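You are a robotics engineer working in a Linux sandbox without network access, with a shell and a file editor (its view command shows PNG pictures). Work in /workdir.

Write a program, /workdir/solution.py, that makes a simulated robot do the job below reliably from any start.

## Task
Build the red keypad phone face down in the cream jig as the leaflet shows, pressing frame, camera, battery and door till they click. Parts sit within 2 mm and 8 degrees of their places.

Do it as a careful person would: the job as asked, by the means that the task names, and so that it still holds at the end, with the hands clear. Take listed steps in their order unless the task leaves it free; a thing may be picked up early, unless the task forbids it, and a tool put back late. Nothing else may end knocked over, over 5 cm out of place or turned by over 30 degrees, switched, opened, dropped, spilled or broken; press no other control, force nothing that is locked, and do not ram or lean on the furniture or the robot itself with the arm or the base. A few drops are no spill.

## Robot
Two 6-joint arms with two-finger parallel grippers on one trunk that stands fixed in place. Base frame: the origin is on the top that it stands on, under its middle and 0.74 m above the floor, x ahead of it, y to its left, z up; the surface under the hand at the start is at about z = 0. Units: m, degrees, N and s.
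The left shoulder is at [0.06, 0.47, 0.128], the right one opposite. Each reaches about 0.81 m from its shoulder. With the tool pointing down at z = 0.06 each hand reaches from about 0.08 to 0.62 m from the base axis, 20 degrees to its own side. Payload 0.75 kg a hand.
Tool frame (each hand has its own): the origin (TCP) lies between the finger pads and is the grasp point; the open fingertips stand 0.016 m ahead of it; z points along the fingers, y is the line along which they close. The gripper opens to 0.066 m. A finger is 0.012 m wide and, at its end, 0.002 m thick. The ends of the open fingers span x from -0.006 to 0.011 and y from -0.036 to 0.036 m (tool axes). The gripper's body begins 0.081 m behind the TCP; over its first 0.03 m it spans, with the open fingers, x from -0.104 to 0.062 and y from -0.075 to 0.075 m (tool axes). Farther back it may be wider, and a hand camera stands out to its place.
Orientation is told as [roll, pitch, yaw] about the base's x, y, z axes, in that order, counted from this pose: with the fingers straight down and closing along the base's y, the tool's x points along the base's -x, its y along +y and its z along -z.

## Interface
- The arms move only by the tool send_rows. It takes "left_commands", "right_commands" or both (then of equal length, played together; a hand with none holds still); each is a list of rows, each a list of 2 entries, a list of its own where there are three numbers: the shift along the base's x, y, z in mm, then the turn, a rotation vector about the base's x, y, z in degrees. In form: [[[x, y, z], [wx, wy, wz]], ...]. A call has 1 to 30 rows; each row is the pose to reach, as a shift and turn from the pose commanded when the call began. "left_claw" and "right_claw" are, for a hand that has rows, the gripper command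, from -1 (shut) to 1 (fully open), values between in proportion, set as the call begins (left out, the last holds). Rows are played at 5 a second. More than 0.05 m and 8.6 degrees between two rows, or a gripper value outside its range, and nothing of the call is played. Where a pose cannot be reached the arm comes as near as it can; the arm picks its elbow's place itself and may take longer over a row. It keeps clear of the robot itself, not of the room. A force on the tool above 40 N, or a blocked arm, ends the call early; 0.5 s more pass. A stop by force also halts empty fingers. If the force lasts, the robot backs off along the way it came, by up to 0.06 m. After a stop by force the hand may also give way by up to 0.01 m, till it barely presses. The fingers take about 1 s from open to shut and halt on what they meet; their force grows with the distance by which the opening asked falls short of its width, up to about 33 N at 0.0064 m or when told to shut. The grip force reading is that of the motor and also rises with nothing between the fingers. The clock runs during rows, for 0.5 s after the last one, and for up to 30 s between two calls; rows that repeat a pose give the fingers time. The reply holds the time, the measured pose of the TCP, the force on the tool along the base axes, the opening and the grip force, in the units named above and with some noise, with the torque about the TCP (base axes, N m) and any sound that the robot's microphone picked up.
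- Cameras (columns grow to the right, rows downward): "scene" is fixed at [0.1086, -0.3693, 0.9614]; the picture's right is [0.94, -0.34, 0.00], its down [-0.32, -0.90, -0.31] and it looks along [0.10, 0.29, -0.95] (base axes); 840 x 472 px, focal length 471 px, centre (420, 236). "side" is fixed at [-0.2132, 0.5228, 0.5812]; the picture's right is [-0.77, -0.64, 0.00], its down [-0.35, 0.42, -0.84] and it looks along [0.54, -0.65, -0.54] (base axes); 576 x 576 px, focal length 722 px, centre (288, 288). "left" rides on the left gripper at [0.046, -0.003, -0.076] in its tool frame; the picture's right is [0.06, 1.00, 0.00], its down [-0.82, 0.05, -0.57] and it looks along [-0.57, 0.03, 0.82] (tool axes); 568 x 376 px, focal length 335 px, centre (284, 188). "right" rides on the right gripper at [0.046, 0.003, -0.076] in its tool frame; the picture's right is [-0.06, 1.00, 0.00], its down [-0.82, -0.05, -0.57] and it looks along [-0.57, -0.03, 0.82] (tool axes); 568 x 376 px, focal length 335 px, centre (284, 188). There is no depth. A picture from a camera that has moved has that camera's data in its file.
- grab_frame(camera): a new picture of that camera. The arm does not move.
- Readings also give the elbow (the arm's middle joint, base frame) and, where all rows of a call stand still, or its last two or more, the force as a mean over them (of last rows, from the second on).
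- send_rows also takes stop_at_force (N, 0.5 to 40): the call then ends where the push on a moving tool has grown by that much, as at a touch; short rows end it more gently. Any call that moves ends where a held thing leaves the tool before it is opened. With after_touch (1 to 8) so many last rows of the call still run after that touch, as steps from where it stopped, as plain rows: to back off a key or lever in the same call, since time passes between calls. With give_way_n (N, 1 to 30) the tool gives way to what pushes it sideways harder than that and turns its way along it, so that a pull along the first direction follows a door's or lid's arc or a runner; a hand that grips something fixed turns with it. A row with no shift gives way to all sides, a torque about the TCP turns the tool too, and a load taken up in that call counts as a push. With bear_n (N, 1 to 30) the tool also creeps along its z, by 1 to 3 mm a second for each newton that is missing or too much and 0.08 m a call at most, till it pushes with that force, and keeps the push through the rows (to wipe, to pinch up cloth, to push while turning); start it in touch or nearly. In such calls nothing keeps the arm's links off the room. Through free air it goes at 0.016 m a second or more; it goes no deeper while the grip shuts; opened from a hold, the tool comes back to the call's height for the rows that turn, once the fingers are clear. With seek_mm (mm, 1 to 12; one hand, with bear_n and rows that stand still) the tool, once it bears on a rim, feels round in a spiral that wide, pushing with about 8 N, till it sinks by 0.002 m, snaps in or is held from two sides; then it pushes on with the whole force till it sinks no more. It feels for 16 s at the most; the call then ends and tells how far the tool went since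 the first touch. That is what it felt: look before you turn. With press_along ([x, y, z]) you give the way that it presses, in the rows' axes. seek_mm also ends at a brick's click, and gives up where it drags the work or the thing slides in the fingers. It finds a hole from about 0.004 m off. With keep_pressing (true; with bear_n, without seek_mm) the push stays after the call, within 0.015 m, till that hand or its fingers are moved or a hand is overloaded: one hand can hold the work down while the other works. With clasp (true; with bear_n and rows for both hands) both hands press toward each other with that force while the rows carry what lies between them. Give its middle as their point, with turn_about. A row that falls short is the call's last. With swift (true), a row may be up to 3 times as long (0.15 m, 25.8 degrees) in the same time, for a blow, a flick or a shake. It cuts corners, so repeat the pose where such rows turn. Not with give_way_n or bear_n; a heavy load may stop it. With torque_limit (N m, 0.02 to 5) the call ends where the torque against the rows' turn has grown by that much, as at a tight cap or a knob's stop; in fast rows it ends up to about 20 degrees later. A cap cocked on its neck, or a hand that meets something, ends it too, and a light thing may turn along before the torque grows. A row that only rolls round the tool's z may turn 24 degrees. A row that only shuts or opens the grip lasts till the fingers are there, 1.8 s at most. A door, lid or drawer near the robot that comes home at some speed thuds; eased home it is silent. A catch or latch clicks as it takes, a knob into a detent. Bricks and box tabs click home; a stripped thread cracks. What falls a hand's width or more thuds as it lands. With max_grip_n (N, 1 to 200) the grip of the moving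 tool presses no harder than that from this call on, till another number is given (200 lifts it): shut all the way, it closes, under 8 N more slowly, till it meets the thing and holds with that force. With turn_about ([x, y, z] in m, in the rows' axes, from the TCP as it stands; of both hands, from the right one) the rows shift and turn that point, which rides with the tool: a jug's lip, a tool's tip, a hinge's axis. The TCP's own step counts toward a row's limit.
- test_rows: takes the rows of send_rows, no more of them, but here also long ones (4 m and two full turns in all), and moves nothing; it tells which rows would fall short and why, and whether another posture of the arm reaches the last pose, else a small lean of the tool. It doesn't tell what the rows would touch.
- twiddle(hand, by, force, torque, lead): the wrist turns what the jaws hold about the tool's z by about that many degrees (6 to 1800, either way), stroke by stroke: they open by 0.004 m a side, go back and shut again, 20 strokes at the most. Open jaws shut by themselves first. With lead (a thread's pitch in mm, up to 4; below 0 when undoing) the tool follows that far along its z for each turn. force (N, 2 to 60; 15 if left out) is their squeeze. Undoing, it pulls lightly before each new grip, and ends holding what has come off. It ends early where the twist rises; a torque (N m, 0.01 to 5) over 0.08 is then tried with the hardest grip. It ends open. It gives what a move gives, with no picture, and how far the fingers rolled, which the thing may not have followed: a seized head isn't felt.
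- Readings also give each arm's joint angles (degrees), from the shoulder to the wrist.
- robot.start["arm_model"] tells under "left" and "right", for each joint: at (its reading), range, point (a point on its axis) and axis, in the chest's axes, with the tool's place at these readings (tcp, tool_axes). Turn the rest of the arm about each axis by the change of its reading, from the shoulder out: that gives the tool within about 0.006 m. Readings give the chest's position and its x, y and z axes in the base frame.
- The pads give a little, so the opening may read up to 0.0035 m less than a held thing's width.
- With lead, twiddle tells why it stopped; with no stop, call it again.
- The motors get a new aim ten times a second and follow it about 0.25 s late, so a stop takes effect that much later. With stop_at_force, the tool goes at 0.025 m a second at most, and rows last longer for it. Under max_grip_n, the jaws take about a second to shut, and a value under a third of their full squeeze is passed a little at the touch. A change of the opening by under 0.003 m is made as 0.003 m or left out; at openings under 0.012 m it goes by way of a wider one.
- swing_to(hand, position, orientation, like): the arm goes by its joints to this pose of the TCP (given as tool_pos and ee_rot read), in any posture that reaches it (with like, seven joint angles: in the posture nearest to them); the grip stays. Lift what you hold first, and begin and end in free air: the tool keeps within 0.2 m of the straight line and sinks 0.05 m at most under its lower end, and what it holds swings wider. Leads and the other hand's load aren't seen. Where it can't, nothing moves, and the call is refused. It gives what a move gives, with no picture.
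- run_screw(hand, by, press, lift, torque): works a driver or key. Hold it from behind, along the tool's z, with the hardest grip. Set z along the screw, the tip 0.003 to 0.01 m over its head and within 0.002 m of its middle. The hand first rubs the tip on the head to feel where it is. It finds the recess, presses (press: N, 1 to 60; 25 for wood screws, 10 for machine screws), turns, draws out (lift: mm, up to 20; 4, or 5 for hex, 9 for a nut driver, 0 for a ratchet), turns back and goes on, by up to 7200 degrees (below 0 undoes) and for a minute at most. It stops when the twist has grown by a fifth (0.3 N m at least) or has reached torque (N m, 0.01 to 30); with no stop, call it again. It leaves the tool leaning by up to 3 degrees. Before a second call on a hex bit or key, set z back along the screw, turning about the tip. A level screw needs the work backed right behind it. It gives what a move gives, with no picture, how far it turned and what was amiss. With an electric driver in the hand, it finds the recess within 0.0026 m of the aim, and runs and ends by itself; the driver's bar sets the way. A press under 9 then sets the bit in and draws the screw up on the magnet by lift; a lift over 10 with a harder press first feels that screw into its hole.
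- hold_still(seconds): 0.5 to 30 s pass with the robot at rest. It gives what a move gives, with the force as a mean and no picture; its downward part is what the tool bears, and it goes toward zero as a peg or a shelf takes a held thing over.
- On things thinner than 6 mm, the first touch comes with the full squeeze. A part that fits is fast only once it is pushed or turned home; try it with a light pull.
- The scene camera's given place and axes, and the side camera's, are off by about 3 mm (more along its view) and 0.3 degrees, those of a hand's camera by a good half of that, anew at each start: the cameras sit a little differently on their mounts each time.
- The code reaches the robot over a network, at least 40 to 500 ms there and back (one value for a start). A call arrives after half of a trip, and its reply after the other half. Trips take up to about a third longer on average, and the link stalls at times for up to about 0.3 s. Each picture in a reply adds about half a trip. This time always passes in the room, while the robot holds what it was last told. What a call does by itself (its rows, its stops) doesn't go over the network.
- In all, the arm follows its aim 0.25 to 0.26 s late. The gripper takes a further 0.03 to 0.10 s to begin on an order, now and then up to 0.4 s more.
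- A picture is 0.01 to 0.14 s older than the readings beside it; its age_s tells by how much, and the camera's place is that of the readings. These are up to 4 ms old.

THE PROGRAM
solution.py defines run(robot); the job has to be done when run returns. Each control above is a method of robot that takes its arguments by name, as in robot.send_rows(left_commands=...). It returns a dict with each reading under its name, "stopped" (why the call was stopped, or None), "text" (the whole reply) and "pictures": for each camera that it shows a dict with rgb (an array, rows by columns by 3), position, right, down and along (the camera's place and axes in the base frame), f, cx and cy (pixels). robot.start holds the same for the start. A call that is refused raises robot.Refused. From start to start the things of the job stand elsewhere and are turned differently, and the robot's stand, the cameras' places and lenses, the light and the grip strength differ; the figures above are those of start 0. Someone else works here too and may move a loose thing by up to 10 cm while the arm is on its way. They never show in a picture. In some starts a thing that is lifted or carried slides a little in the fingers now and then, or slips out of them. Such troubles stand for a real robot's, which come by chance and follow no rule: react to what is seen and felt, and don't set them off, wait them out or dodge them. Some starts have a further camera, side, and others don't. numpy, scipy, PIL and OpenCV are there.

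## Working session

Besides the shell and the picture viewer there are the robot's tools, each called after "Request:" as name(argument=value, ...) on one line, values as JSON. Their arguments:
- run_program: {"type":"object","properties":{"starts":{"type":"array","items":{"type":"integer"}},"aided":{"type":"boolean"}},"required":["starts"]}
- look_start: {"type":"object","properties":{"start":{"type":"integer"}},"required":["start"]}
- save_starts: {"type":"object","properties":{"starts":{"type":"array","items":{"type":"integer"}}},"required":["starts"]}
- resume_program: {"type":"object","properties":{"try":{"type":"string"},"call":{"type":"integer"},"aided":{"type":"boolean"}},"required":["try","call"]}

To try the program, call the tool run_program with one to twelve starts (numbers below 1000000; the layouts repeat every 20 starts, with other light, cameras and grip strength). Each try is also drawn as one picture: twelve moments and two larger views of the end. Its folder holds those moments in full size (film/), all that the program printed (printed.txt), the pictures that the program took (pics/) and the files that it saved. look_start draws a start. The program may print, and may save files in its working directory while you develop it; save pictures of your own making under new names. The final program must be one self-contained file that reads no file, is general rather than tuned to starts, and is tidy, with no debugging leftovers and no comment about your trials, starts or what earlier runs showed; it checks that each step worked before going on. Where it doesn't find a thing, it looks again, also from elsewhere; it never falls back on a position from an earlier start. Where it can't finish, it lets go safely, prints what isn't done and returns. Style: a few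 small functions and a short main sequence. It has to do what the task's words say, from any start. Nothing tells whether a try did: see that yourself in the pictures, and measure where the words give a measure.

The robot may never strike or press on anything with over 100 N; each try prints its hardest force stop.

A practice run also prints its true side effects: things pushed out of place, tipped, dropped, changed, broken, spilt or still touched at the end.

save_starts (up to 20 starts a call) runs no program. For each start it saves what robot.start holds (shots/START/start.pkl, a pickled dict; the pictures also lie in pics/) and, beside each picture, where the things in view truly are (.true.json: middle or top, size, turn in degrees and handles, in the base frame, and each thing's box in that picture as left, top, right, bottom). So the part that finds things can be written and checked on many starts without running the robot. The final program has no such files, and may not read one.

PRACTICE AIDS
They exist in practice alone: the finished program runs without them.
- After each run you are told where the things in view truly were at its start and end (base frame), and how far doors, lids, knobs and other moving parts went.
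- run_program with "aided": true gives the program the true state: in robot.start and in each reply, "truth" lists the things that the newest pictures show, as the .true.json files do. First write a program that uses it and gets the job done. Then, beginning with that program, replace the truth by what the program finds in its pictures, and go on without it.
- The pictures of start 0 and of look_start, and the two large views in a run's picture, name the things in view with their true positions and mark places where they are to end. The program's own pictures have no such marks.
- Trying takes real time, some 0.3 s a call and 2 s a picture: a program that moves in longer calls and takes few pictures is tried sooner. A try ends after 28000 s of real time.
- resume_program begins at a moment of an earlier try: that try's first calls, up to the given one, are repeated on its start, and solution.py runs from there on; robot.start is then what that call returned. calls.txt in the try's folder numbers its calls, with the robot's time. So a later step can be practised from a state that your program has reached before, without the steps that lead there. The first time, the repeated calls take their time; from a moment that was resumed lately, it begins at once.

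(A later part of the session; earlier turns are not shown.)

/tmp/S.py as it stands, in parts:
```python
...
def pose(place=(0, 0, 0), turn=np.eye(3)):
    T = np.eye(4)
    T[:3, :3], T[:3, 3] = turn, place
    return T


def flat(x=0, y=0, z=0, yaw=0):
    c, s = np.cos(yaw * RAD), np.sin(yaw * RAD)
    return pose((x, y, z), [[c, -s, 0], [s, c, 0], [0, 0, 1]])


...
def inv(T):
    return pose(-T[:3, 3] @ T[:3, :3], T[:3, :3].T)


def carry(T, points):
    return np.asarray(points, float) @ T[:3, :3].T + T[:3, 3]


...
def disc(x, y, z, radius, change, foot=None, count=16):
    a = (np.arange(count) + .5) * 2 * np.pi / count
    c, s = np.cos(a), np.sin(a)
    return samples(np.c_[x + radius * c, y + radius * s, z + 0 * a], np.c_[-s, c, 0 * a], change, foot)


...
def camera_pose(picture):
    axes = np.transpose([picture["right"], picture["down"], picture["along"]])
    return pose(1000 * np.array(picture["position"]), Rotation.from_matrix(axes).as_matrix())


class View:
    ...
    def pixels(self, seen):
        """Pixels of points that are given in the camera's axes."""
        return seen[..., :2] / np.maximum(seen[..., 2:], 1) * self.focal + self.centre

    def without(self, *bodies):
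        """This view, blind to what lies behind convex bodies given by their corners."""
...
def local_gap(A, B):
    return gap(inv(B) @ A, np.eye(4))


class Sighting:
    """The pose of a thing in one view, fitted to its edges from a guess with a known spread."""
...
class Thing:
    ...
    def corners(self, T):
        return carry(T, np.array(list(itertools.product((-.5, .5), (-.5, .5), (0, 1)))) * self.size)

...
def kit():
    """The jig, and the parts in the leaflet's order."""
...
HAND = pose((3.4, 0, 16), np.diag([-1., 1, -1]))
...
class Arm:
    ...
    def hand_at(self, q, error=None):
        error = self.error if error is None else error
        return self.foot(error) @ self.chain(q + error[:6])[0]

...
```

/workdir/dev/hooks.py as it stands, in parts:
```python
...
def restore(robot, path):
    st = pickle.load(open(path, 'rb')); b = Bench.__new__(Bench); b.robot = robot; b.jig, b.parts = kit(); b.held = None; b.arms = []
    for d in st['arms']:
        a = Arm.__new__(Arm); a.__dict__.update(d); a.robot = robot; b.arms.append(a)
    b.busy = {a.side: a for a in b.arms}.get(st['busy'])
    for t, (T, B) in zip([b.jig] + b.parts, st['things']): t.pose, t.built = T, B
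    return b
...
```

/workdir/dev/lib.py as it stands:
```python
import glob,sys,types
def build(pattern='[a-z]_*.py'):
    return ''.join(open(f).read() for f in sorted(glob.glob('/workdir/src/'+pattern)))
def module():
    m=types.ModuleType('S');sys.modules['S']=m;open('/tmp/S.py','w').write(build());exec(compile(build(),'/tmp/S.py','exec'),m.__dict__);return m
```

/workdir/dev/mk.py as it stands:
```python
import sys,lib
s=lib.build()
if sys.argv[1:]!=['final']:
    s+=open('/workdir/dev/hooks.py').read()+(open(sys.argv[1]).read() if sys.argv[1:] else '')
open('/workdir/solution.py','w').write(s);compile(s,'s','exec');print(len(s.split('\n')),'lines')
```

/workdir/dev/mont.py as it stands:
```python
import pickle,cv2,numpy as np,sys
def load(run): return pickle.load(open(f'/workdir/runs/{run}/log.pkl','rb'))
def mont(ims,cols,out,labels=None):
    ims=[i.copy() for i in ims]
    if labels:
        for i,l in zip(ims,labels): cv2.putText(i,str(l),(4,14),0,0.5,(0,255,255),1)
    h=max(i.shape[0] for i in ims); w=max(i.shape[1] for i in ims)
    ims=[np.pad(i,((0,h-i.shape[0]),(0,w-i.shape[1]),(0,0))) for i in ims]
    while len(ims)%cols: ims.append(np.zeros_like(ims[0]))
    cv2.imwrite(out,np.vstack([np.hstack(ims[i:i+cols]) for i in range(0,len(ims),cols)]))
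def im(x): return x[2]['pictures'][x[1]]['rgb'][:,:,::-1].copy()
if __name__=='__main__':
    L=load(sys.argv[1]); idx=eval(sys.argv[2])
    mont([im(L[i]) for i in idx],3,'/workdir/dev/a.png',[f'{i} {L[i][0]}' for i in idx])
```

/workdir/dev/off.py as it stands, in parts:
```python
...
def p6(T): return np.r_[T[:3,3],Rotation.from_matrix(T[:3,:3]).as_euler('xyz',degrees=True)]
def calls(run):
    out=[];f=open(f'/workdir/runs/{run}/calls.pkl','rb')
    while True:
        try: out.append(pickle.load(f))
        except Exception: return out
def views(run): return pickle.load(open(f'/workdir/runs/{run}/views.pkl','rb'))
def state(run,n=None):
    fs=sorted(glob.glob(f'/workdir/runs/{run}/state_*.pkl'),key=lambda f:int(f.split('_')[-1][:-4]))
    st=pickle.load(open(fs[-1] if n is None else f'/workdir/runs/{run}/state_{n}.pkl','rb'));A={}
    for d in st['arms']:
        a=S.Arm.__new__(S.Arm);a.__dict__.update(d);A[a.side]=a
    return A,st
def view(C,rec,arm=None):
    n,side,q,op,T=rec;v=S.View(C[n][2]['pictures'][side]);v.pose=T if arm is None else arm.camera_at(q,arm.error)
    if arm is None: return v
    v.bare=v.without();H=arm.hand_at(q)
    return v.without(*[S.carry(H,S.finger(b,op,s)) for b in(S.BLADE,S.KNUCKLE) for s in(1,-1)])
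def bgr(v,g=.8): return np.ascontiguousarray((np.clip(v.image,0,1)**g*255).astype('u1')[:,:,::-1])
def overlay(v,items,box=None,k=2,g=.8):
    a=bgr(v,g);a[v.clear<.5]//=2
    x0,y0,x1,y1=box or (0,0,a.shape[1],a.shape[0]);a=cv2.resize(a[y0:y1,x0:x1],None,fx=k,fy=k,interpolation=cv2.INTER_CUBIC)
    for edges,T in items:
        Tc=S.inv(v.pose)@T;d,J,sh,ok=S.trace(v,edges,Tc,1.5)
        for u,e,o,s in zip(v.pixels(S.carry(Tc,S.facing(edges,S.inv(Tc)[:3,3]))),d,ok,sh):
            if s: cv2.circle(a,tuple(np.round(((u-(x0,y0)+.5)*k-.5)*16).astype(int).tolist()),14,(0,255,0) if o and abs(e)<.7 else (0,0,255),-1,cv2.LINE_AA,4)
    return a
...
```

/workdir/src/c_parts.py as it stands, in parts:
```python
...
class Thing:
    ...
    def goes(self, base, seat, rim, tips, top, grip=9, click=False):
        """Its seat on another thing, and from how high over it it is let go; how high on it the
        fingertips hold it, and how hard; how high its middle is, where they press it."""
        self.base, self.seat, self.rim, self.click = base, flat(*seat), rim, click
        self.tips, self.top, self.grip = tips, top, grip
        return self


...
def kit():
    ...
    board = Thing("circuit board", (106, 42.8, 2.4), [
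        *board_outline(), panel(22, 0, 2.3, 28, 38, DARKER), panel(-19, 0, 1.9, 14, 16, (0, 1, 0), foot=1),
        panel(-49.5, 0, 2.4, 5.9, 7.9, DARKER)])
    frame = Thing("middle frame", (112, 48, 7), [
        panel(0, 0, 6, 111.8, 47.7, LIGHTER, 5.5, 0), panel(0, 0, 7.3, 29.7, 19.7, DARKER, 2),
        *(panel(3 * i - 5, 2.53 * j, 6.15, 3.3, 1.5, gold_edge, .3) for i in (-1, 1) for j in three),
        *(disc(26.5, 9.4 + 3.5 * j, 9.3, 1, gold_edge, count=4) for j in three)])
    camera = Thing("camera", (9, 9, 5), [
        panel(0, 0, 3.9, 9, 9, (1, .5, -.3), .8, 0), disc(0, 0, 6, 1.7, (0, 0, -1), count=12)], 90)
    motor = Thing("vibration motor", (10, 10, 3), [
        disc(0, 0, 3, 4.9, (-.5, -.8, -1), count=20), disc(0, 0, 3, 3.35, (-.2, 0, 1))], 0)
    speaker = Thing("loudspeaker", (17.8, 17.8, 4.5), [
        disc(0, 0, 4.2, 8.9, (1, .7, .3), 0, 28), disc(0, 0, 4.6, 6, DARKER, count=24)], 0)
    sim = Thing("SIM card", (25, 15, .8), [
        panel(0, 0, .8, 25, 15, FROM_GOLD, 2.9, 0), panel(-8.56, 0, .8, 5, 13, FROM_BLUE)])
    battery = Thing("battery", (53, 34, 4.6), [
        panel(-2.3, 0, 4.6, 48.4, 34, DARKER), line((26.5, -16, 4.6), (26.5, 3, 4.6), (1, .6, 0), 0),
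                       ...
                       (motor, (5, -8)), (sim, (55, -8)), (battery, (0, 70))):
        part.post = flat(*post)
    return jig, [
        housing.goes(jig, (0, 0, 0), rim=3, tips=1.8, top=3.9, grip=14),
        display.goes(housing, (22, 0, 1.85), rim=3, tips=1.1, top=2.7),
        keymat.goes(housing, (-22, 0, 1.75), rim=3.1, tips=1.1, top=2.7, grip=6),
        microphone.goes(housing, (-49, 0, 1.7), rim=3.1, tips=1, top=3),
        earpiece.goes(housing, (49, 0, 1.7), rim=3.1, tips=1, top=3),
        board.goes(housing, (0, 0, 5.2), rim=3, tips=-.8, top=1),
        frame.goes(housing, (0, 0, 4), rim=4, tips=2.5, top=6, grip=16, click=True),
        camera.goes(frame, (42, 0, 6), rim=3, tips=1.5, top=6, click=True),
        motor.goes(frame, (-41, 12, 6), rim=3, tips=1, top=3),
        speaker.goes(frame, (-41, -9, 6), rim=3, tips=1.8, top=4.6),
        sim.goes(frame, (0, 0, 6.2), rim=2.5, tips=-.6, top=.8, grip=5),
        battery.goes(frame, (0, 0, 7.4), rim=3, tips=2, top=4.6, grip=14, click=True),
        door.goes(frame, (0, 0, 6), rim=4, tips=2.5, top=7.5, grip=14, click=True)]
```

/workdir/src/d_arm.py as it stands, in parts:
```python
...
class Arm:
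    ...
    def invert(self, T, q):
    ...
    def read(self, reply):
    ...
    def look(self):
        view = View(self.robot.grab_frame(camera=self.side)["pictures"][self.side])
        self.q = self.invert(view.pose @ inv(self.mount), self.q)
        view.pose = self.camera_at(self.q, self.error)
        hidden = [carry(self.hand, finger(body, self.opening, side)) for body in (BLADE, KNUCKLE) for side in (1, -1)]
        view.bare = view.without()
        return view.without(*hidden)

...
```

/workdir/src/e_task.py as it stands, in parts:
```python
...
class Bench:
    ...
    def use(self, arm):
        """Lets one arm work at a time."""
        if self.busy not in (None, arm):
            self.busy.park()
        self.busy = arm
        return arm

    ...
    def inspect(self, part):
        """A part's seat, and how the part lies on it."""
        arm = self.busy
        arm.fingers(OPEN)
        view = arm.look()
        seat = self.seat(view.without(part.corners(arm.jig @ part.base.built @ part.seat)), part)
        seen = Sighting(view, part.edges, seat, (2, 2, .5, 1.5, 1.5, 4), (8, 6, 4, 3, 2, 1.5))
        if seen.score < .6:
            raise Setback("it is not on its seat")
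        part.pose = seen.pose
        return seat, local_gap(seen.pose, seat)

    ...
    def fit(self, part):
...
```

View /workdir/dev/a.png

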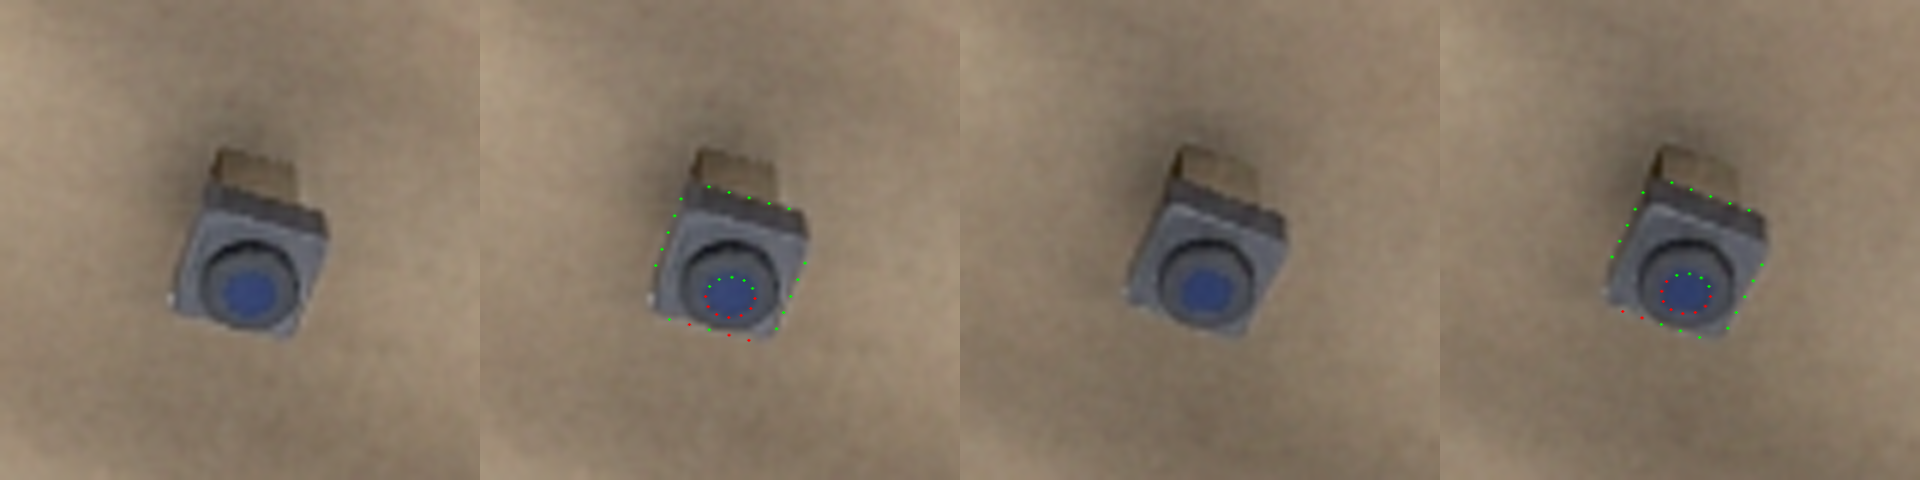

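```bash
cd /workdir; sed -n '/picked #292/,/inspect #317/p' runs/026_start0/printed.txt | grep settle; cd dev; python - <<'E'
from off import *
C=calls('026_start0');V={v[0]+49:v for v in views('026_start0')}
A,st=state('026_start0',282);jig,parts=S.kit();p=parts[6];ims=[];arm=A['right']
for n in (294,299,306,311,313,317):
    v=view(C,V[n],arm);H=arm.hand_at(V[n][2])
    s=S.Sighting(v,p.edges,H@S.flat(-.6,0,-2.7,180) if n<317 else arm.jig@S.flat(z=5.5),(1.5,1,.3,1,1,3),(6,4,3,2,1.5,1.5))
    vv=v.without(p.corners(s.pose))
    j=S.Sighting(vv,jig.edges,arm.jig,(.7,.7,.4,.2,.2,.25),(6,4,3,2,1.5,1.5))
    print(n,V[n][2],'hand',p6(S.inv(arm.jig)@H),'jig %.2f %.2f'%(j.score,j.shown),S.local_gap(j.pose,arm.jig),'part',p6(S.inv(j.pose)@s.pose))
    if n in(299,313): ims.append(overlay(v,[(jig.edges,j.pose),(p.edges,s.pose)],None,1.6))
for n in range(295,314):
    c=C[n-49]
    if c[0]=='send_rows': print(n,c[2]['right_wrist_force'],c[2]['right_ft_torque'],p6(S.inv(arm.jig)@arm.hand_at(np.array(c[2]['right_joint angles'])[S.JOINTS])))
mont(ims,2,'a.png')
E
```

```text
   settle True 2 calls [ 0.07  0.04  0.3  -0.11  0.17  0.02]
   settle True 2 calls [ 0.15 -0.06 -0.41 -0.14  0.12 -0.16]
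   settle True 6 calls [ 0.16 -0.11 -0.17 -0.13  0.04  0.15]
   settle True 4 calls [-0.13  0.19 -0.38 -0.06  0.11  0.01]
   settle True 1 calls [ 0.1   0.06 -0.21 -0.04  0.06 -0.18]
294 [ 70.06  39.92  64.49  -5.9   75.26 -17.85] hand [  -0.78   -1.83   18.09    0.34    0.17 -179.48] jig 1.00 0.30 [-0.1   0.16  0.22  0.03 -0.05  0.01] part [-0.13 -1.98 15.08 -0.12 -0.56  0.25]
299 [ 69.84  40.12  65.59  -5.94  73.49 -17.69] hand [  -0.56    0.49   10.64    0.12   -0.25 -179.87] jig 0.98 0.32 [-0.1   0.43 -0.07 -0.06 -0.09 -0.02] part [ 0.19  0.06  7.99 -0.01 -1.66 -0.07]
306 [ 69.59  38.92  67.8   -5.38  71.03 -18.46] hand [  -0.42    0.74   10.6     0.03   -1.8  -179.53] jig 0.97 0.31 [ 0.02  0.43 -0.06  0.   -0.05  0.02] part [ 0.14  0.33  7.92  0.03 -0.15  0.23]
311 [ 69.6   38.83  67.99  -5.34  70.95 -18.34] hand [  -0.01    0.35   10.41    0.07   -1.79 -179.66] jig 0.98 0.32 [ 0.07  0.38 -0.04  0.04 -0.06  0.02] part [ 0.5  -0.02  7.71 -0.06 -0.15  0.11]
313 [ 69.63  38.87  67.89  -5.34  70.98 -18.04] hand [  -0.43    0.18   10.55    0.07   -1.82 -179.93] jig 1.00 0.32 [-0.35  0.23 -0.05  0.   -0.05 -0.  ] part [ 0.49 -0.04  7.86 -0.   -0.13 -0.14]
317 [ 69.58  37.73  65.41  -5.35  74.5  -18.62] hand [  -1.55    0.91   33.57    0.02   -1.92 -179.31] jig 0.99 0.59 [ 0.14  0.41 -0.23 -0.01 -0.07 -0.01] part [ 0.35 -0.06  5.62 -0.14 -0.26 -0.15]
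295 [0.4, 3.3, -0.5] [-0.09, 0.05, 0.05] [  -1.6    -1.46   13.63    0.03   -0.32 -179.48]
296 [1.7, 1.9, -0.7] [-0.02, 0.02, 0.02] [  -0.85    0.19   15.07    0.03   -0.32 -179.67]
297 [-0.6, -1.0, -1.2] [0.09, 0.0, -0.01] [  -0.12   -0.07   10.62    0.03   -0.32 -179.88]
298 [-1.1, -0.3, -0.6] [0.09, -0.02, 0.02] [  -0.52    0.09   10.29    0.06   -0.23 -179.88]
300 [1.1, 4.9, -0.4] [-0.1, -0.04, 0.02] [  -1.19   -0.9     9.91    0.07   -1.65 -179.37]
301 [-0.3, 0.0, -1.4] [0.11, -0.02, -0.05] [  -0.59   -1.17    9.32    0.08   -1.65 -179.98]
302 [0.3, 0.2, -0.2] [-0.08, -0.01, 0.0] [  -0.92    0.93   14.84   -0.17   -2.21 -179.66]
303 [-0.6, -1.0, -1.0] [0.06, -0.04, -0.03] [ -0.42  -0.26  10.25   0.05  -1.74 179.93]
304 [0.1, -1.0, -0.9] [0.02, -0.02, 0.04] [  -0.77   -0.08   10.25   -0.01   -1.84 -179.57]
305 [1.0, 2.9, -0.3] [-0.04, 0.01, 0.07] [  -0.94   -0.02   11.17   -0.05   -1.93 -179.57]
307 [-0.6, -2.5, -1.5] [0.04, -0.06, -0.03] [   0.45   -0.63   11.15    0.12   -1.56 -179.97]
308 [-0.5, -0.6, -0.5] [0.07, -0.03, 0.02] [  -0.94   -0.02   11.17   -0.05   -1.93 -179.67]
309 [0.6, -0.1, -0.1] [-0.07, 0.0, -0.03] [  -0.25   -0.32   11.16    0.03   -1.74 -179.67]
310 [0.5, 1.2, 0.2] [-0.07, 0.03, -0.05] [  -0.31   -0.28   10.16   -0.01   -1.84 -179.68]
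312 [0.0, -2.1, 0.1] [0.07, 0.01, -0.01] [  -0.31   -0.29   10.16   -0.     -1.84 -179.88]
```

View /workdir/dev/a.png

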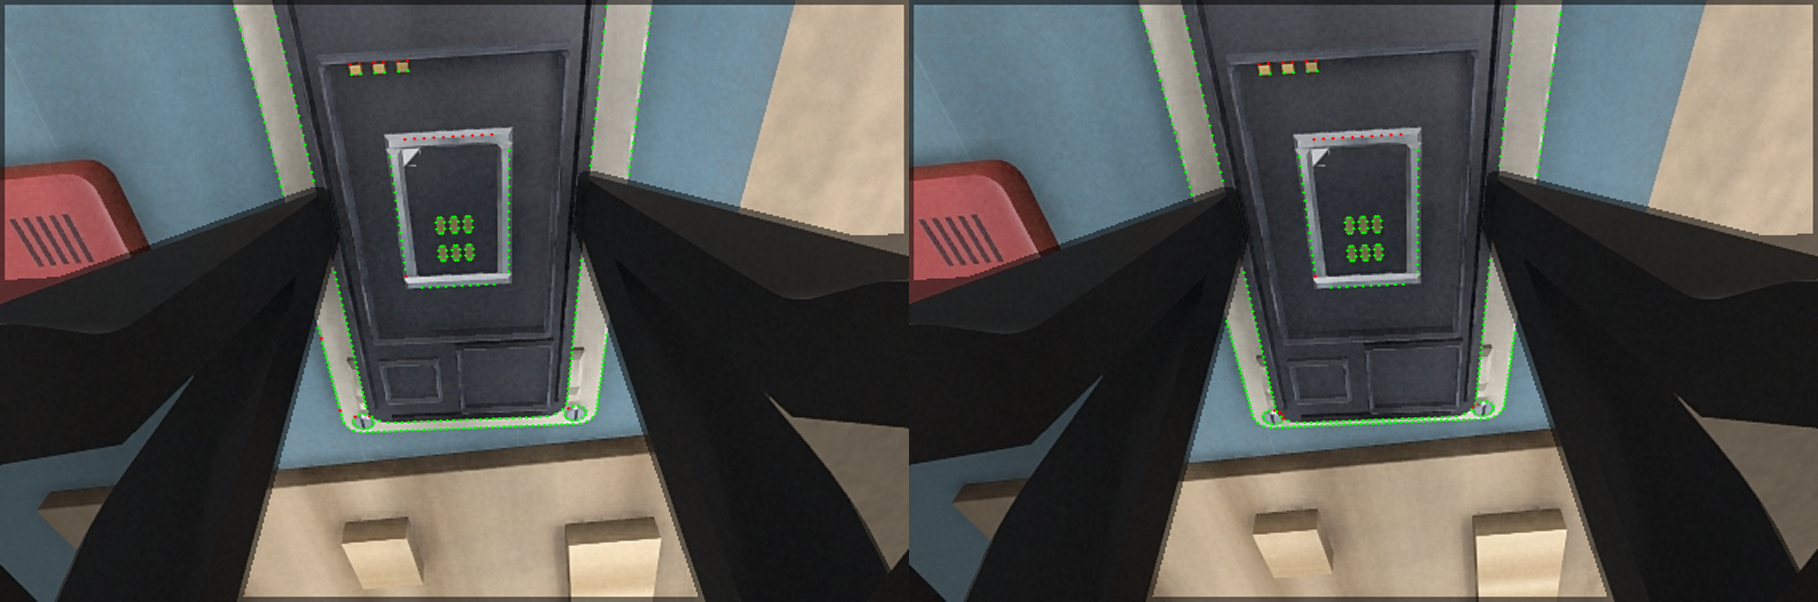

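```bash
cd /workdir/dev; python - <<'E'
from off import *
C=calls('026_start0');V=views('026_start0')
A,st=state('026_start0',282)
def T_of(r,side):
    turn=Rotation.from_euler("xyz",r[side+"_ee_rot"],degrees=True).as_matrix()@S.HAND[:3,:3]
    return S.pose(1000*np.array(r[side+"_tool_pos"]),turn)@S.HAND
print(C[V[0][0]][2].keys(),{k:v for k,v in C[V[0][0]][2]['pictures']['left'].items() if k!='rgb'})
for rec in V[::2]:
    n,side=rec[:2];arm=A[side];r=C[n][2];cam=S.camera_pose(r['pictures'][side])@S.inv(arm.mount)
    prev=T_of(C[n-1][2],side)
    print(n+49,side[0],'dt %.2f'%(r['t']-C[n-1][2]['t']),S.local_gap(cam,prev), S.local_gap(T_of(r,side),prev) if side+'_ee_rot' in r else '')
E
```

```text
dict_keys(['stopped', 'text', 'taken', 'truth', 'pictures']) {'position': array([0.14, 0.21, 0.13]), 'right': array([0.3 , 0.95, 0.01]), 'down': array([ 0.75, -0.24,  0.61]), 'along': array([ 0.59, -0.18, -0.79]), 'f': 334.8, 'cx': 284.0, 'cy': 188.0, 'age_s': 0.05}Traceback (most recent call last):
  File "<stdin>", line 11, in <module>
KeyError: 't'
```

```bash
cd /workdir/dev; python - <<'E'
from off import *
C=calls('026_start0');V=views('026_start0')
A,st=state('026_start0',282)
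def T_of(r,side):
    turn=Rotation.from_euler("xyz",r[side+"_ee_rot"],degrees=True).as_matrix()@S.HAND[:3,:3]
    return S.pose(1000*np.array(r[side+"_tool_pos"]),turn)@S.HAND
r=C[V[0][0]][2];print(r['text'],r['pictures']['left']['position'].tolist(),r['pictures']['left']['right'].tolist())
for rec in V[::2]:
    n,side=rec[:2];arm=A[side];r=C[n][2];cam=S.camera_pose(r['pictures'][side])@S.inv(arm.mount)
    prev=T_of(C[n-1][2],side)
    print(n+49,side[0],len(C[n-1][1].get(side+'_commands',[])),S.local_gap(cam,prev))
E
```

```text
taken [0.1386, 0.2051, 0.1322] [0.2996, 0.954, 0.0105]
51 l 11 [ 0.19 -0.05 -0.05  0.03 -0.04 -0.02]
61 l 10 [ 0.08  0.35 -0.01  0.05 -0.02  0.02]
75 l 1 [-0.11 -0.04  0.08  0.05 -0.07  0.02]
88 l 13 [-0.01 -0.22 -0.18  0.06  0.02 -0.04]
96 l 9 [-0.    0.02  0.13  0.03 -0.06 -0.01]
113 l 4 [ 0.07 -0.03 -0.14  0.1  -0.01 -0.01]
120 l 1 [ 0.05  0.14 -0.04  0.05 -0.01 -0.03]
133 l 13 [ 0.07 -0.21 -0.01  0.07 -0.02  0.05]
142 l 10 [ 0.14  0.21 -0.13  0.1  -0.03  0.01]
151 l 1 [ 0.04  0.29  0.04  0.07 -0.04 -0.04]
168 r 10 [ 0.22 -0.44 -0.28  0.03 -0.    0.06]
177 r 13 [-0.21 -0.3  -0.17  0.08  0.07  0.05]
192 r 4 [-0.3  -0.58 -0.18  0.01  0.09  0.06]
205 r 1 [-0.21 -0.57 -0.24  0.07  0.    0.01]
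209 r 13 [-0.29 -0.19 -0.15  0.09  0.04  0.01]
227 r 4 [-0.04 -0.31  0.18  0.01  0.06  0.01]
239 r 1 [-0.28 -0.44 -0.06  0.09  0.01  0.06]
245 l 13 [ 0.26  0.02 -0.26  0.13 -0.01  0.02]
265 l 4 [-0.13 -0.35 -0.23  0.1  -0.05 -0.  ]
282 l 1 [ 0.12  0.17  0.12  0.08  0.02 -0.04]
288 r 13 [ 0.26 -0.15  0.01  0.02 -0.03  0.01]
299 r 4 [-0.07 -0.66 -0.05  0.03  0.1  -0.01]
311 r 4 [-0.3  -0.53  0.04  0.07  0.1   0.07]
317 r 1 [-0.19 -0.34 -0.36  0.02  0.02  0.01]
332 r 11 [-0.18 -0.25  0.04  0.07 -0.01  0.01]
336 r 6 [ 0.04 -0.21 -0.09 -0.    0.04  0.05]
340 r 13 [-0.04 -0.35  0.08  0.03  0.07 -0.  ]
```

```bash
cd /workdir; python - <<'E'
p='src/d_arm.py';s=open(p).read()
s=s.replace("        self.q = self.invert(view.pose @ inv(self.mount), self.q)\n","")
open(p,'w').write(s)
p='src/c_parts.py';s=open(p).read()
s=s.replace("disc(0, 0, 6, 1.7, (0, 0, -1), count=12)","disc(0, 0, 6, 1.8, (1, .8, -.7), count=16)")
s=s.replace("board.goes(housing, (0, 0, 5.2)","board.goes(housing, (0, 0, 5.9)")
s=s.replace("frame.goes(housing, (0, 0, 4), rim=4,","frame.goes(housing, (0, 0, 4), rim=4.5,")
open(p,'w').write(s)
p='src/e_task.py';s=open(p).read()
s=s.replace("if seen.score < .6:","if seen.score < .3:")
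open(p,'w').write(s)
E
cat > dev/x3.py <<'E'
BASE = 330
def main(robot):
    b = restore(robot, '/workdir/runs/026_start0/state_330.pkl')
    for p in b.parts[7:]: b.fit(p)
    b.use(None)
E
cd dev; python mk.py x3.py
```

```text
957 lines
```

Request:
resume_program(try="026_start0", call=330, aided=true)

```text
start 0: the program ran to its end; ended at 813 s after 231 calls; force stops 0; side effects: none; picture: runs/027_start0/film.png
truly, at the start (base frame, m): front housing middle [0.211, 0.177, 0.02], turned -85.0 degrees; rubber keymat middle [0.286, 0.221, 0.018], turned -85.0 degrees; display module middle [0.292, 0.145, 0.018], turned -85.0 degrees; earpiece middle [0.202, -0.135, 0.018], turned -71.0 degrees; microphone middle [0.218, -0.182, 0.018], turned -71.0 degrees; keypad circuit board middle [0.368, 0.191, 0.017], turned -85.0 degrees; loudspeaker middle [0.272, -0.111, 0.018], turned -71.0 degrees; vibration motor middle [0.29, -0.163, 0.018], turned -71.0 degrees; sim card middle [0.306, -0.211, 0.016], turned -71.0 degrees; middle frame middle [0.235, -0.363, 0.005], turned 177.0 degrees; camera module middle [0.234, -0.23, 0.019], turned -71.0 degrees; keypad battery middle [0.362, -0.133, 0.019], turned -71.0 degrees; battery door middle [0.39, 0.03, 0.004], turned 2.0 degrees; housing parts rest middle [0.291, 0.184, 0.008], turned -85.0 degrees; small parts rest middle [0.296, -0.156, 0.008], turned -71.0 degrees; keypad phone leaflet middle [0.609, -0.037, 0.133], turned -88.0 degrees
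truly, at the end (base frame, m): front housing middle [0.26, 0.01, 0.016], turned -90.0 degrees; rubber keymat middle [0.26, 0.032, 0.015], turned -90.0 degrees; display module middle [0.26, -0.012, 0.015], turned -90.0 degrees; earpiece middle [0.26, -0.039, 0.015], turned -90.0 degrees; microphone middle [0.26, 0.059, 0.015], turned -91.0 degrees; keypad circuit board middle [0.26, 0.01, 0.018], turned -90.0 degrees; vibration motor middle [0.272, 0.051, 0.023], turned -104.0 degrees; sim card middle [0.26, 0.01, 0.022], turned -91.0 degrees; middle frame middle [0.26, 0.01, 0.02], turned -91.0 degrees; camera module middle [0.259, -0.032, 0.024], turned -91.0 degrees; keypad battery middle [0.26, 0.01, 0.025], turned -91.0 degrees; battery door middle [0.26, 0.01, 0.025], turned -91.0 degrees; charge indicator middle [0.235, 0.365, 0.014], turned -90.0 degrees; torch module middle [0.29, 0.365, 0.014], turned -90.0 degrees; spring plate middle [0.24, 0.46, 0.018], turned -90.0 degrees; copper contact plate middle [0.318, 0.46, 0.021], turned -90.0 degrees
 21.  22. -91.   0.]
   settle True 8 calls [ 0.32 -0.47  0.97  0.12 -0.25  0.14]
 press #488 -0.51 False
 inspect #490 [ 0.04  0.22 -0.16  0.07 -1.51  0.02] true [260.   9.  21.  22. -91.   0.]
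FIT #490 t704 SIM card
   rec #492 battery 0.93 [ 362.37 -129.83   16.51   -0.15    0.08  -71.3 ]
   rec #494 battery 1.00 [ 362.04 -129.85   16.83    0.06   -0.2   -71.29]
 located #494 battery right [ 362.1  -129.93   16.89  -71.3 ] true [ 362. -133.   16.   21.  -71.    0.]
   settle True 6 calls [-0.48  0.32 -0.29  0.12  0.11 -0.05]
 picked #502 width 33.1 force 12.0 hold [   0.87    0.     -2.02    0.38    0.25 -179.96]
   aim #504 hold [   0.24   -0.04   -1.95    0.02    0.13 -179.95] on seat [ 0.63 -3.41  9.35 -0.57 -0.69  0.02] base [ 0.23 -0.37 -0.76]
   settle True 3 calls [ 0.65  0.51  0.04 -0.14  0.17  0.19]
   settle True 2 calls [-0.13  0.19  0.32 -0.23  0.01  0.12]
   aim #510 hold [   0.23   -0.05   -1.89    0.17    0.07 -179.97] on seat [-0.24 -0.08  3.56  0.39 -0.05  0.19] base [ 0.6  -0.4  -0.89]
 inspect #514 [-0.29 -0.06  0.91 -0.02 -0.03  0.17] true [260.  10.  24.  29. -91.   0.]
   settle True 4 calls [ 0.51  0.28 -0.13  0.09  0.21 -0.35]
   ! #520 send_rows None ['heard: snap']
 press #522 0.06 True
 inspect #524 [-0.34  0.02 -0.11 -0.18 -0.15  0.07] true [260.  10.  23.  28. -91.   0.]
FIT #524 t751 battery
   rec #528 battery door 0.86 [388.2   30.55   1.88  -0.38  -0.13   2.1 ]
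   rec #530 battery door 0.91 [387.74  30.11   0.78   0.08  -0.39   2.02]
 located #530 battery door left [388.06  30.19   1.24   2.06] true [390.  30.   0.   8.   2.   0.]
   settle True 4 calls [ 0.03  0.48  0.31  0.07  0.1  -0.19]
 picked #536 width 47.2 force 13.1 hold [ -0.02   0.    -2.91   0.02   0.12 180.  ]
   aim #539 hold [   0.41    0.07   -3.46   -0.14   -0.01 -179.94] on seat [-0.43 -1.4  11.04 -0.19 -0.17  0.04] base [ 0.67  0.24 -0.81]
   settle True 1 calls [-0.71  0.26  0.61 -0.02  0.2   0.06]
   settle True 4 calls [-0.04  0.1  -0.1   0.04  0.01  0.19]
   aim #545 hold [   0.48    0.05   -3.47    0.01    0.84 -179.95] on seat [-0.18 -0.08  3.82  0.17  0.83  0.13] base [ 0.67  0.24 -0.81]
 inspect #549 [ 0.75 -0.02  0.93 -0.16 -0.23  0.18] true [260.  10.  23.  31. -91.   0.]
   settle True 2 calls [ 0.39 -0.52  0.36 -0.04  0.05  0.13]
   ! #555 send_rows None ['heard: snap']
 press #557 0.03 True
 inspect #559 [ 0.56 -0.23 -0.25 -0.17 -0.14  0.13] true [260.  10.  21.  29. -91.   0.]
FIT #559 t808 battery door
calls 561 sim 812.8 real 390 cpu 7
```

```bash
cd /workdir; grep -vE "settle True" runs/027_start0/printed.txt | head -62 | cut -c1-160; cd dev; python - <<'E'
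from off import *
import re
C=calls('027_start0');V={v[0]+330:v for v in views('027_start0')}
txt=open('/workdir/runs/027_start0/printed.txt').read()
ims=[];lab=[]
for blk in txt.split('FIT')[:-1]:
    a=[int(m) for m in re.findall(r'aim #(\d+)',blk)][-1];i=[int(m) for m in re.findall(r'inspect #(\d+)',blk)][-1]
    for n in (a,i):
        im=bgr(view(C,V[n]),.6);ims.append(cv2.resize(im[20:260,170:400],None,fx=1.4,fy=1.4,interpolation=cv2.INTER_CUBIC));lab.append(n)
mont(ims,6,'a.png',lab)
E
```

```text
   rec #332 camera 0.97 [ 234.29 -224.99   14.97   -0.06   -0.26  -71.93]
   rec #334 camera 1.00 [ 233.52 -225.07   16.14    0.06    0.63  -70.67]
 located #334 camera right [ 233.57 -225.33   16.38  -71.15] true [ 234. -230.   16.   22.  -71.    0.]
 picked #339 width 8.2 force 21.3 hold [   0.84    0.     -1.78   -0.11    0.17 -179.93]
   aim #341 hold [   1.17    0.12   -1.78   -0.1     0.15 -179.93] on seat [ 0.62  0.27 11.49 -0.08 -0.35  0.11] base [ 0.45 -0.13 -0.83]
   aim #346 hold [   1.99    0.01   -1.76   -0.1     0.12 -179.68] on seat [-1.1   0.04  3.64 -0.02 -0.04 -0.  ] base [ 0.43 -0.14 -0.86]
   aim #356 hold [  1.08   0.51  -1.76  -0.06   0.03 179.95] on seat [ 0.89 -0.74  2.88  0.1   0.12 -0.34] base [ 0.39 -0.23 -0.8 ]
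   aim #359 hold [  1.04   0.79  -1.75  -0.03  -0.05 179.93] on seat [-0.05 -0.41  3.36  0.07 -0.22 -0.22] base [ 0.38 -0.19 -0.87]
   aim #361 hold [  1.06   0.8   -1.74  -0.02  -0.05 179.93] on seat [-0.38  0.24  3.46  0.05 -0.12 -0.16] base [ 0.38 -0.14 -0.88]
 inspect #365 [-0.09 -1.01  0.02  0.08  0.19  0.84] true [259. -32.  23.  28. -91.   0.]
   ! #372 send_rows None ['heard: snap']
 press #374 -0.28 True
 inspect #376 [-0.19  0.69  0.08  0.23  0.04  0.12] true [259. -32.  21.  27. -91.   0.]
FIT #376 t546 camera
   rec #378 vibration motor 1.00 [ 289.8  -159.24   16.46    0.07    0.28  -70.95]
   rec #380 vibration motor 1.00 [ 289.53 -159.62   17.22    0.1     0.16  -70.95]
 located #380 vibration motor right [ 289.5  -159.47   17.    -70.94] true [ 290. -163.   16.   19.  -71.    0.]
 picked #386 width 9.0 force 20.0 hold [   0.26    0.     -1.19    0.02    0.01 -179.95]
   aim #388 hold [  -0.08   -0.03   -1.15    0.08    0.44 -179.95] on seat [ 2.85 -4.55  7.75 -0.37 -0.51  0.13] base [ 0.34  0.06 -0.83]
   aim #394 hold [  -0.09    0.     -1.09    0.23    0.9  -179.94] on seat [ 0.21 -0.31  3.17  0.02  0.54 -0.01] base [ 0.35  0.01 -0.73]
 inspect #398 [ 0.19 -0.03  0.    0.11  0.11 -0.  ] true [ 272.   50.   21.   25. -104.    0.]
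 press #406 0.15 False
 inspect #408 [ 0.53 -0.28  0.1   0.14  0.32 -0.  ] true [ 272.   50.   21.   25. -104.    0.]
FIT #408 t590 vibration motor
   rec #410 loudspeaker 0.98 [ 272.96 -106.63   14.85   -0.14   -0.04  -70.95]
   rec #412 loudspeaker 1.00 [ 272.01 -106.68   15.25    0.43   -0.03  -70.95]
 located #412 loudspeaker right [ 272.17 -107.14   16.29  -71.05] true [ 272. -111.   16.   21.  -71.    0.]
 picked #418 width 17.2 force 6.0 hold [ -0.53   0.    -1.92  -0.01   0.04 179.81]
   aim #420 hold [ -0.3   -0.11  -1.93   0.11  -0.15 179.81] on seat [ 0.01 -3.52 10.84  0.04 -0.21  0.08] base [-0.1   0.19 -0.72]
   aim #435 hold [ -0.28  -0.12  -1.85   0.33   0.24 179.81] on seat [-0.16 -0.08  3.79  0.46  0.45  0.24] base [-0.11  0.14 -0.76]
 inspect #439 [-0.06 -0.14 -0.24  0.01  0.33  0.  ] true [252.  51.  21.  26. -91.   0.]
 press #444 -0.11 False
 inspect #446 [-0.39 -0.29 -0.24  0.31  0.39 -0.  ] true [252.  51.  21.  26. -91.   0.]
FIT #446 t644 loudspeaker
   rec #448 SIM card 1.00 [ 305.7  -206.56   15.92   -0.78    0.32  -71.3 ]
   rec #450 SIM card 1.00 [ 305.45 -206.57   16.86   -0.01   -0.3   -71.58]
 located #450 SIM card right [ 305.43 -206.61   16.48  -71.5 ] true [ 306. -211.   16.   17.  -71.    0.]
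 picked #453 width 14.4 force 6.8 hold [ -0.6    0.     0.49   0.02  -0.02 179.87]
   aim #455 hold [ -0.25  -0.06   0.54  -0.05   0.25 179.6 ] on seat [-1.77 -2.05  9.47 -0.36  0.13 -0.19] base [ 0.25  0.33 -0.82]
   aim #461 hold [ -0.25  -0.02   0.55  -0.08   0.02 179.41] on seat [-0.21  0.4   2.9   0.   -0.45  0.09] base [ 0.45 -0.4  -0.87]
   aim #472 hold [ -0.26  -0.03   0.59  -0.02  -0.11 179.47] on seat [ 0.13  0.3   2.39  0.01 -0.66 -0.31] base [ 0.48 -0.4  -0.83]
 inspect #476 [ 0.06  0.28 -0.25 -0.06 -1.1   0.1 ] true [260.   9.  21.  22. -91.   0.]
 press #488 -0.51 False
 inspect #490 [ 0.04  0.22 -0.16  0.07 -1.51  0.02] true [260.   9.  21.  22. -91.   0.]
FIT #490 t704 SIM card
   rec #492 battery 0.93 [ 362.37 -129.83   16.51   -0.15    0.08  -71.3 ]
   rec #494 battery 1.00 [ 362.04 -129.85   16.83    0.06   -0.2   -71.29]
 located #494 battery right [ 362.1  -129.93   16.89  -71.3 ] true [ 362. -133.   16.   21.  -71.    0.]
 picked #502 width 33.1 force 12.0 hold [   0.87    0.     -2.02    0.38    0.25 -179.96]
   aim #504 hold [   0.24   -0.04   -1.95    0.02    0.13 -179.95] on seat [ 0.63 -3.41  9.35 -0.57 -0.69  0.02] base [ 0.23 -0.37 -0.76]
   aim #510 hold [   0.23   -0.05   -1.89    0.17    0.07 -179.97] on seat [-0.24 -0.08  3.56  0.39 -0.05  0.19] base [ 0.6  -0.4  -0.89]
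 inspect #514 [-0.29 -0.06  0.91 -0.02 -0.03  0.17] true [260.  10.  24.  29. -91.   0.]
   ! #520 send_rows None ['heard: snap']
 press #522 0.06 True
 inspect #524 [-0.34  0.02 -0.11 -0.18 -0.15  0.07] true [260.  10.  23.  28. -91.   0.]
FIT #524 t751 battery
   rec #528 battery door 0.86 [388.2   30.55   1.88  -0.38  -0.13   2.1 ]
   rec #530 battery door 0.91 [387.74  30.11   0.78   0.08  -0.39   2.02]
 located #530 battery door left [388.06  30.19   1.24   2.06] true [390.  30.   0.   8.   2.   0.]
 picked #536 width 47.2 force 13.1 hold [ -0.02   0.    -2.91   0.02   0.12 180.  ]
   aim #539 hold [   0.41    0.07   -3.46   -0.14   -0.01 -179.94] on seat [-0.43 -1.4  11.04 -0.19 -0.17  0.04] base [ 0.67  0.24 -0.81]
   aim #545 hold [   0.48    0.05   -3.47    0.01    0.84 -179.95] on seat [-0.18 -0.08  3.82  0.17  0.83  0.13] base [ 0.67  0.24 -0.81]
```

View /workdir/dev/a.png

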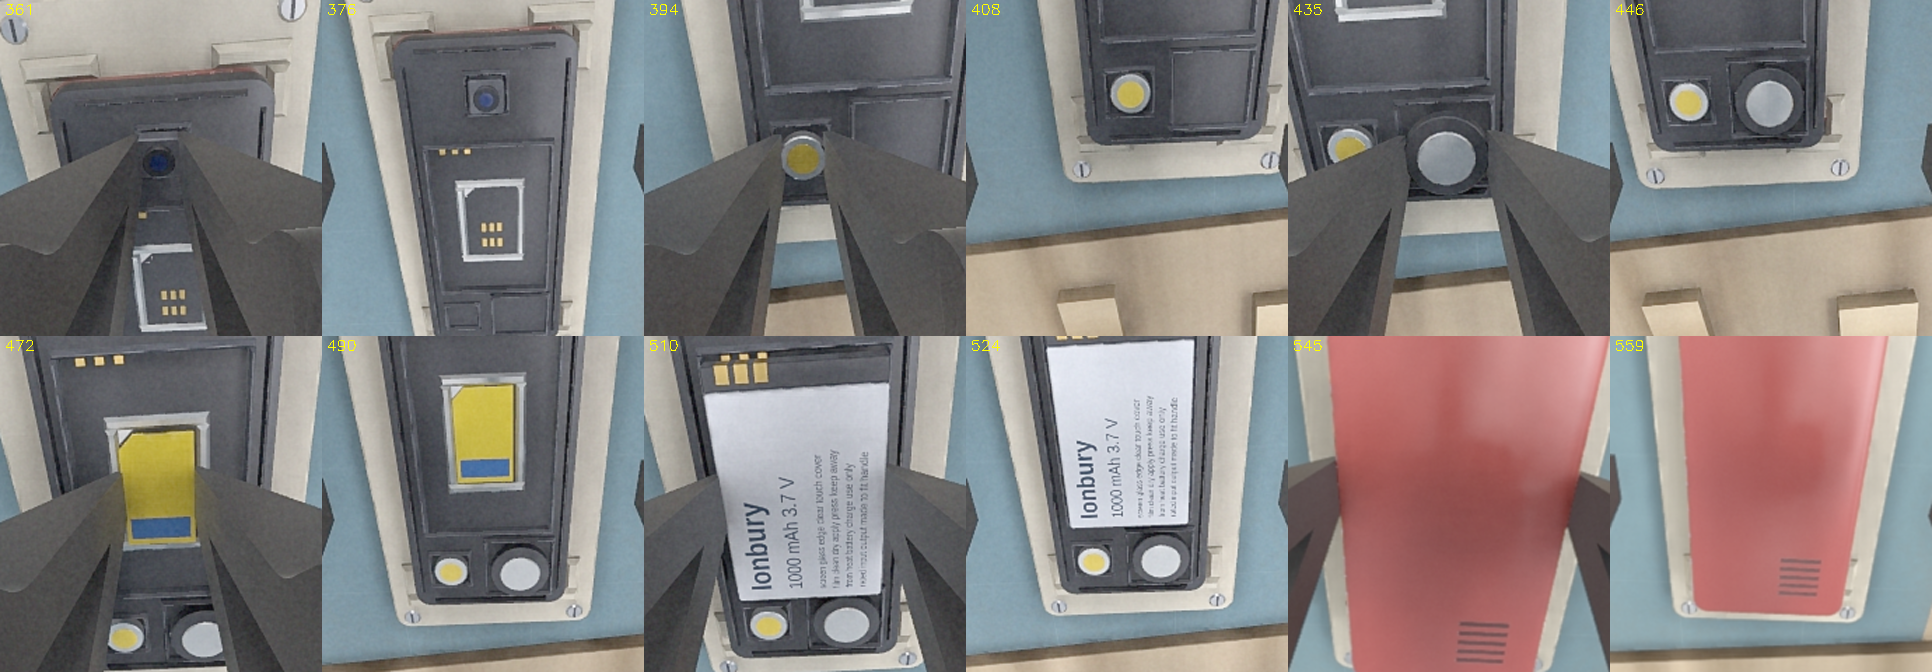

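```bash
cd /workdir/dev; python - <<'E'
from off import *
C=calls('027_start0');V={v[0]+330:v for v in views('027_start0')}
A,st=state('027_start0',376);jig,parts=S.kit();p=parts[7];arm=A['right'];ims=[];ims2=[]
for n in (334,341,346,356,365,376):
    v=view(C,V[n],arm);H=arm.hand_at(V[n][2])
    T=S.flat(233.57,-225.33,16.38,-71.15) if n==334 else H@S.flat(1.1,0,-1.78,180) if n<362 else arm.jig@st['things'][7][1]@S.flat(42,0,6+(n==365))
    s=S.Sighting(v,p.edges,T,(1.5,1,.3,1,1,3),(6,4,3,2,1.5,1.5));print(n,s.score,S.local_gap(s.pose,T))
    u=v.pixels(S.carry(S.inv(v.pose),S.carry(T,(0,0,4)))).astype(int);box=(u[0]-26,u[1]-26,u[0]+26,u[1]+26)
    v0=view(C,V[n]);ims.append(overlay(v0,[],box,6,.55));ims2.append(overlay(v,[(p.edges,s.pose)],box,6,.55))
    print('  lens',v.image[u[1]+2,u[0]],'barrel',v.image[u[1]+2,u[0]+8],'body',v.image[u[1]-8,u[0]+9])
mont(ims+ims2,6,'a.png')
E
```

```text
334 1.0 [-0.16  0.04  0.02  0.09  0.66  0.23]
  lens [0.12 0.18 0.38] barrel [0.29 0.28 0.32] body [0.31 0.31 0.34]
341 0.16666666666666666 [-0.21  0.52  0.01 -0.06 -0.01 -0.  ]
  lens [0.02 0.04 0.12] barrel [0.06 0.07 0.08] body [0.1  0.1  0.11]
346 0.16666666666666666 [-0.88 -0.02  0.02  0.02 -0.01  0.31]
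  lens [0.02 0.04 0.12] barrel [0.05 0.06 0.07] body [0.09 0.09 0.1 ]
356 0.25 [ 0.04 -0.14  0.02  0.01 -0.11 -0.35]
  lens [0.02 0.04 0.14] barrel [0.06 0.07 0.08] body [0.09 0.09 0.1 ]
365 0.6111111111111112 [ 0.26  0.22 -0.04  0.24  0.11 -0.43]
  lens [0.11 0.14 0.28] barrel [0.11 0.12 0.15] body [0.2  0.2  0.23]
376 0.4722222222222222 [-0.07  0.35  0.03  0.12 -0.02  0.09]
  lens [0.12 0.16 0.32] barrel [0.11 0.12 0.18] body [0.24 0.25 0.28]
```

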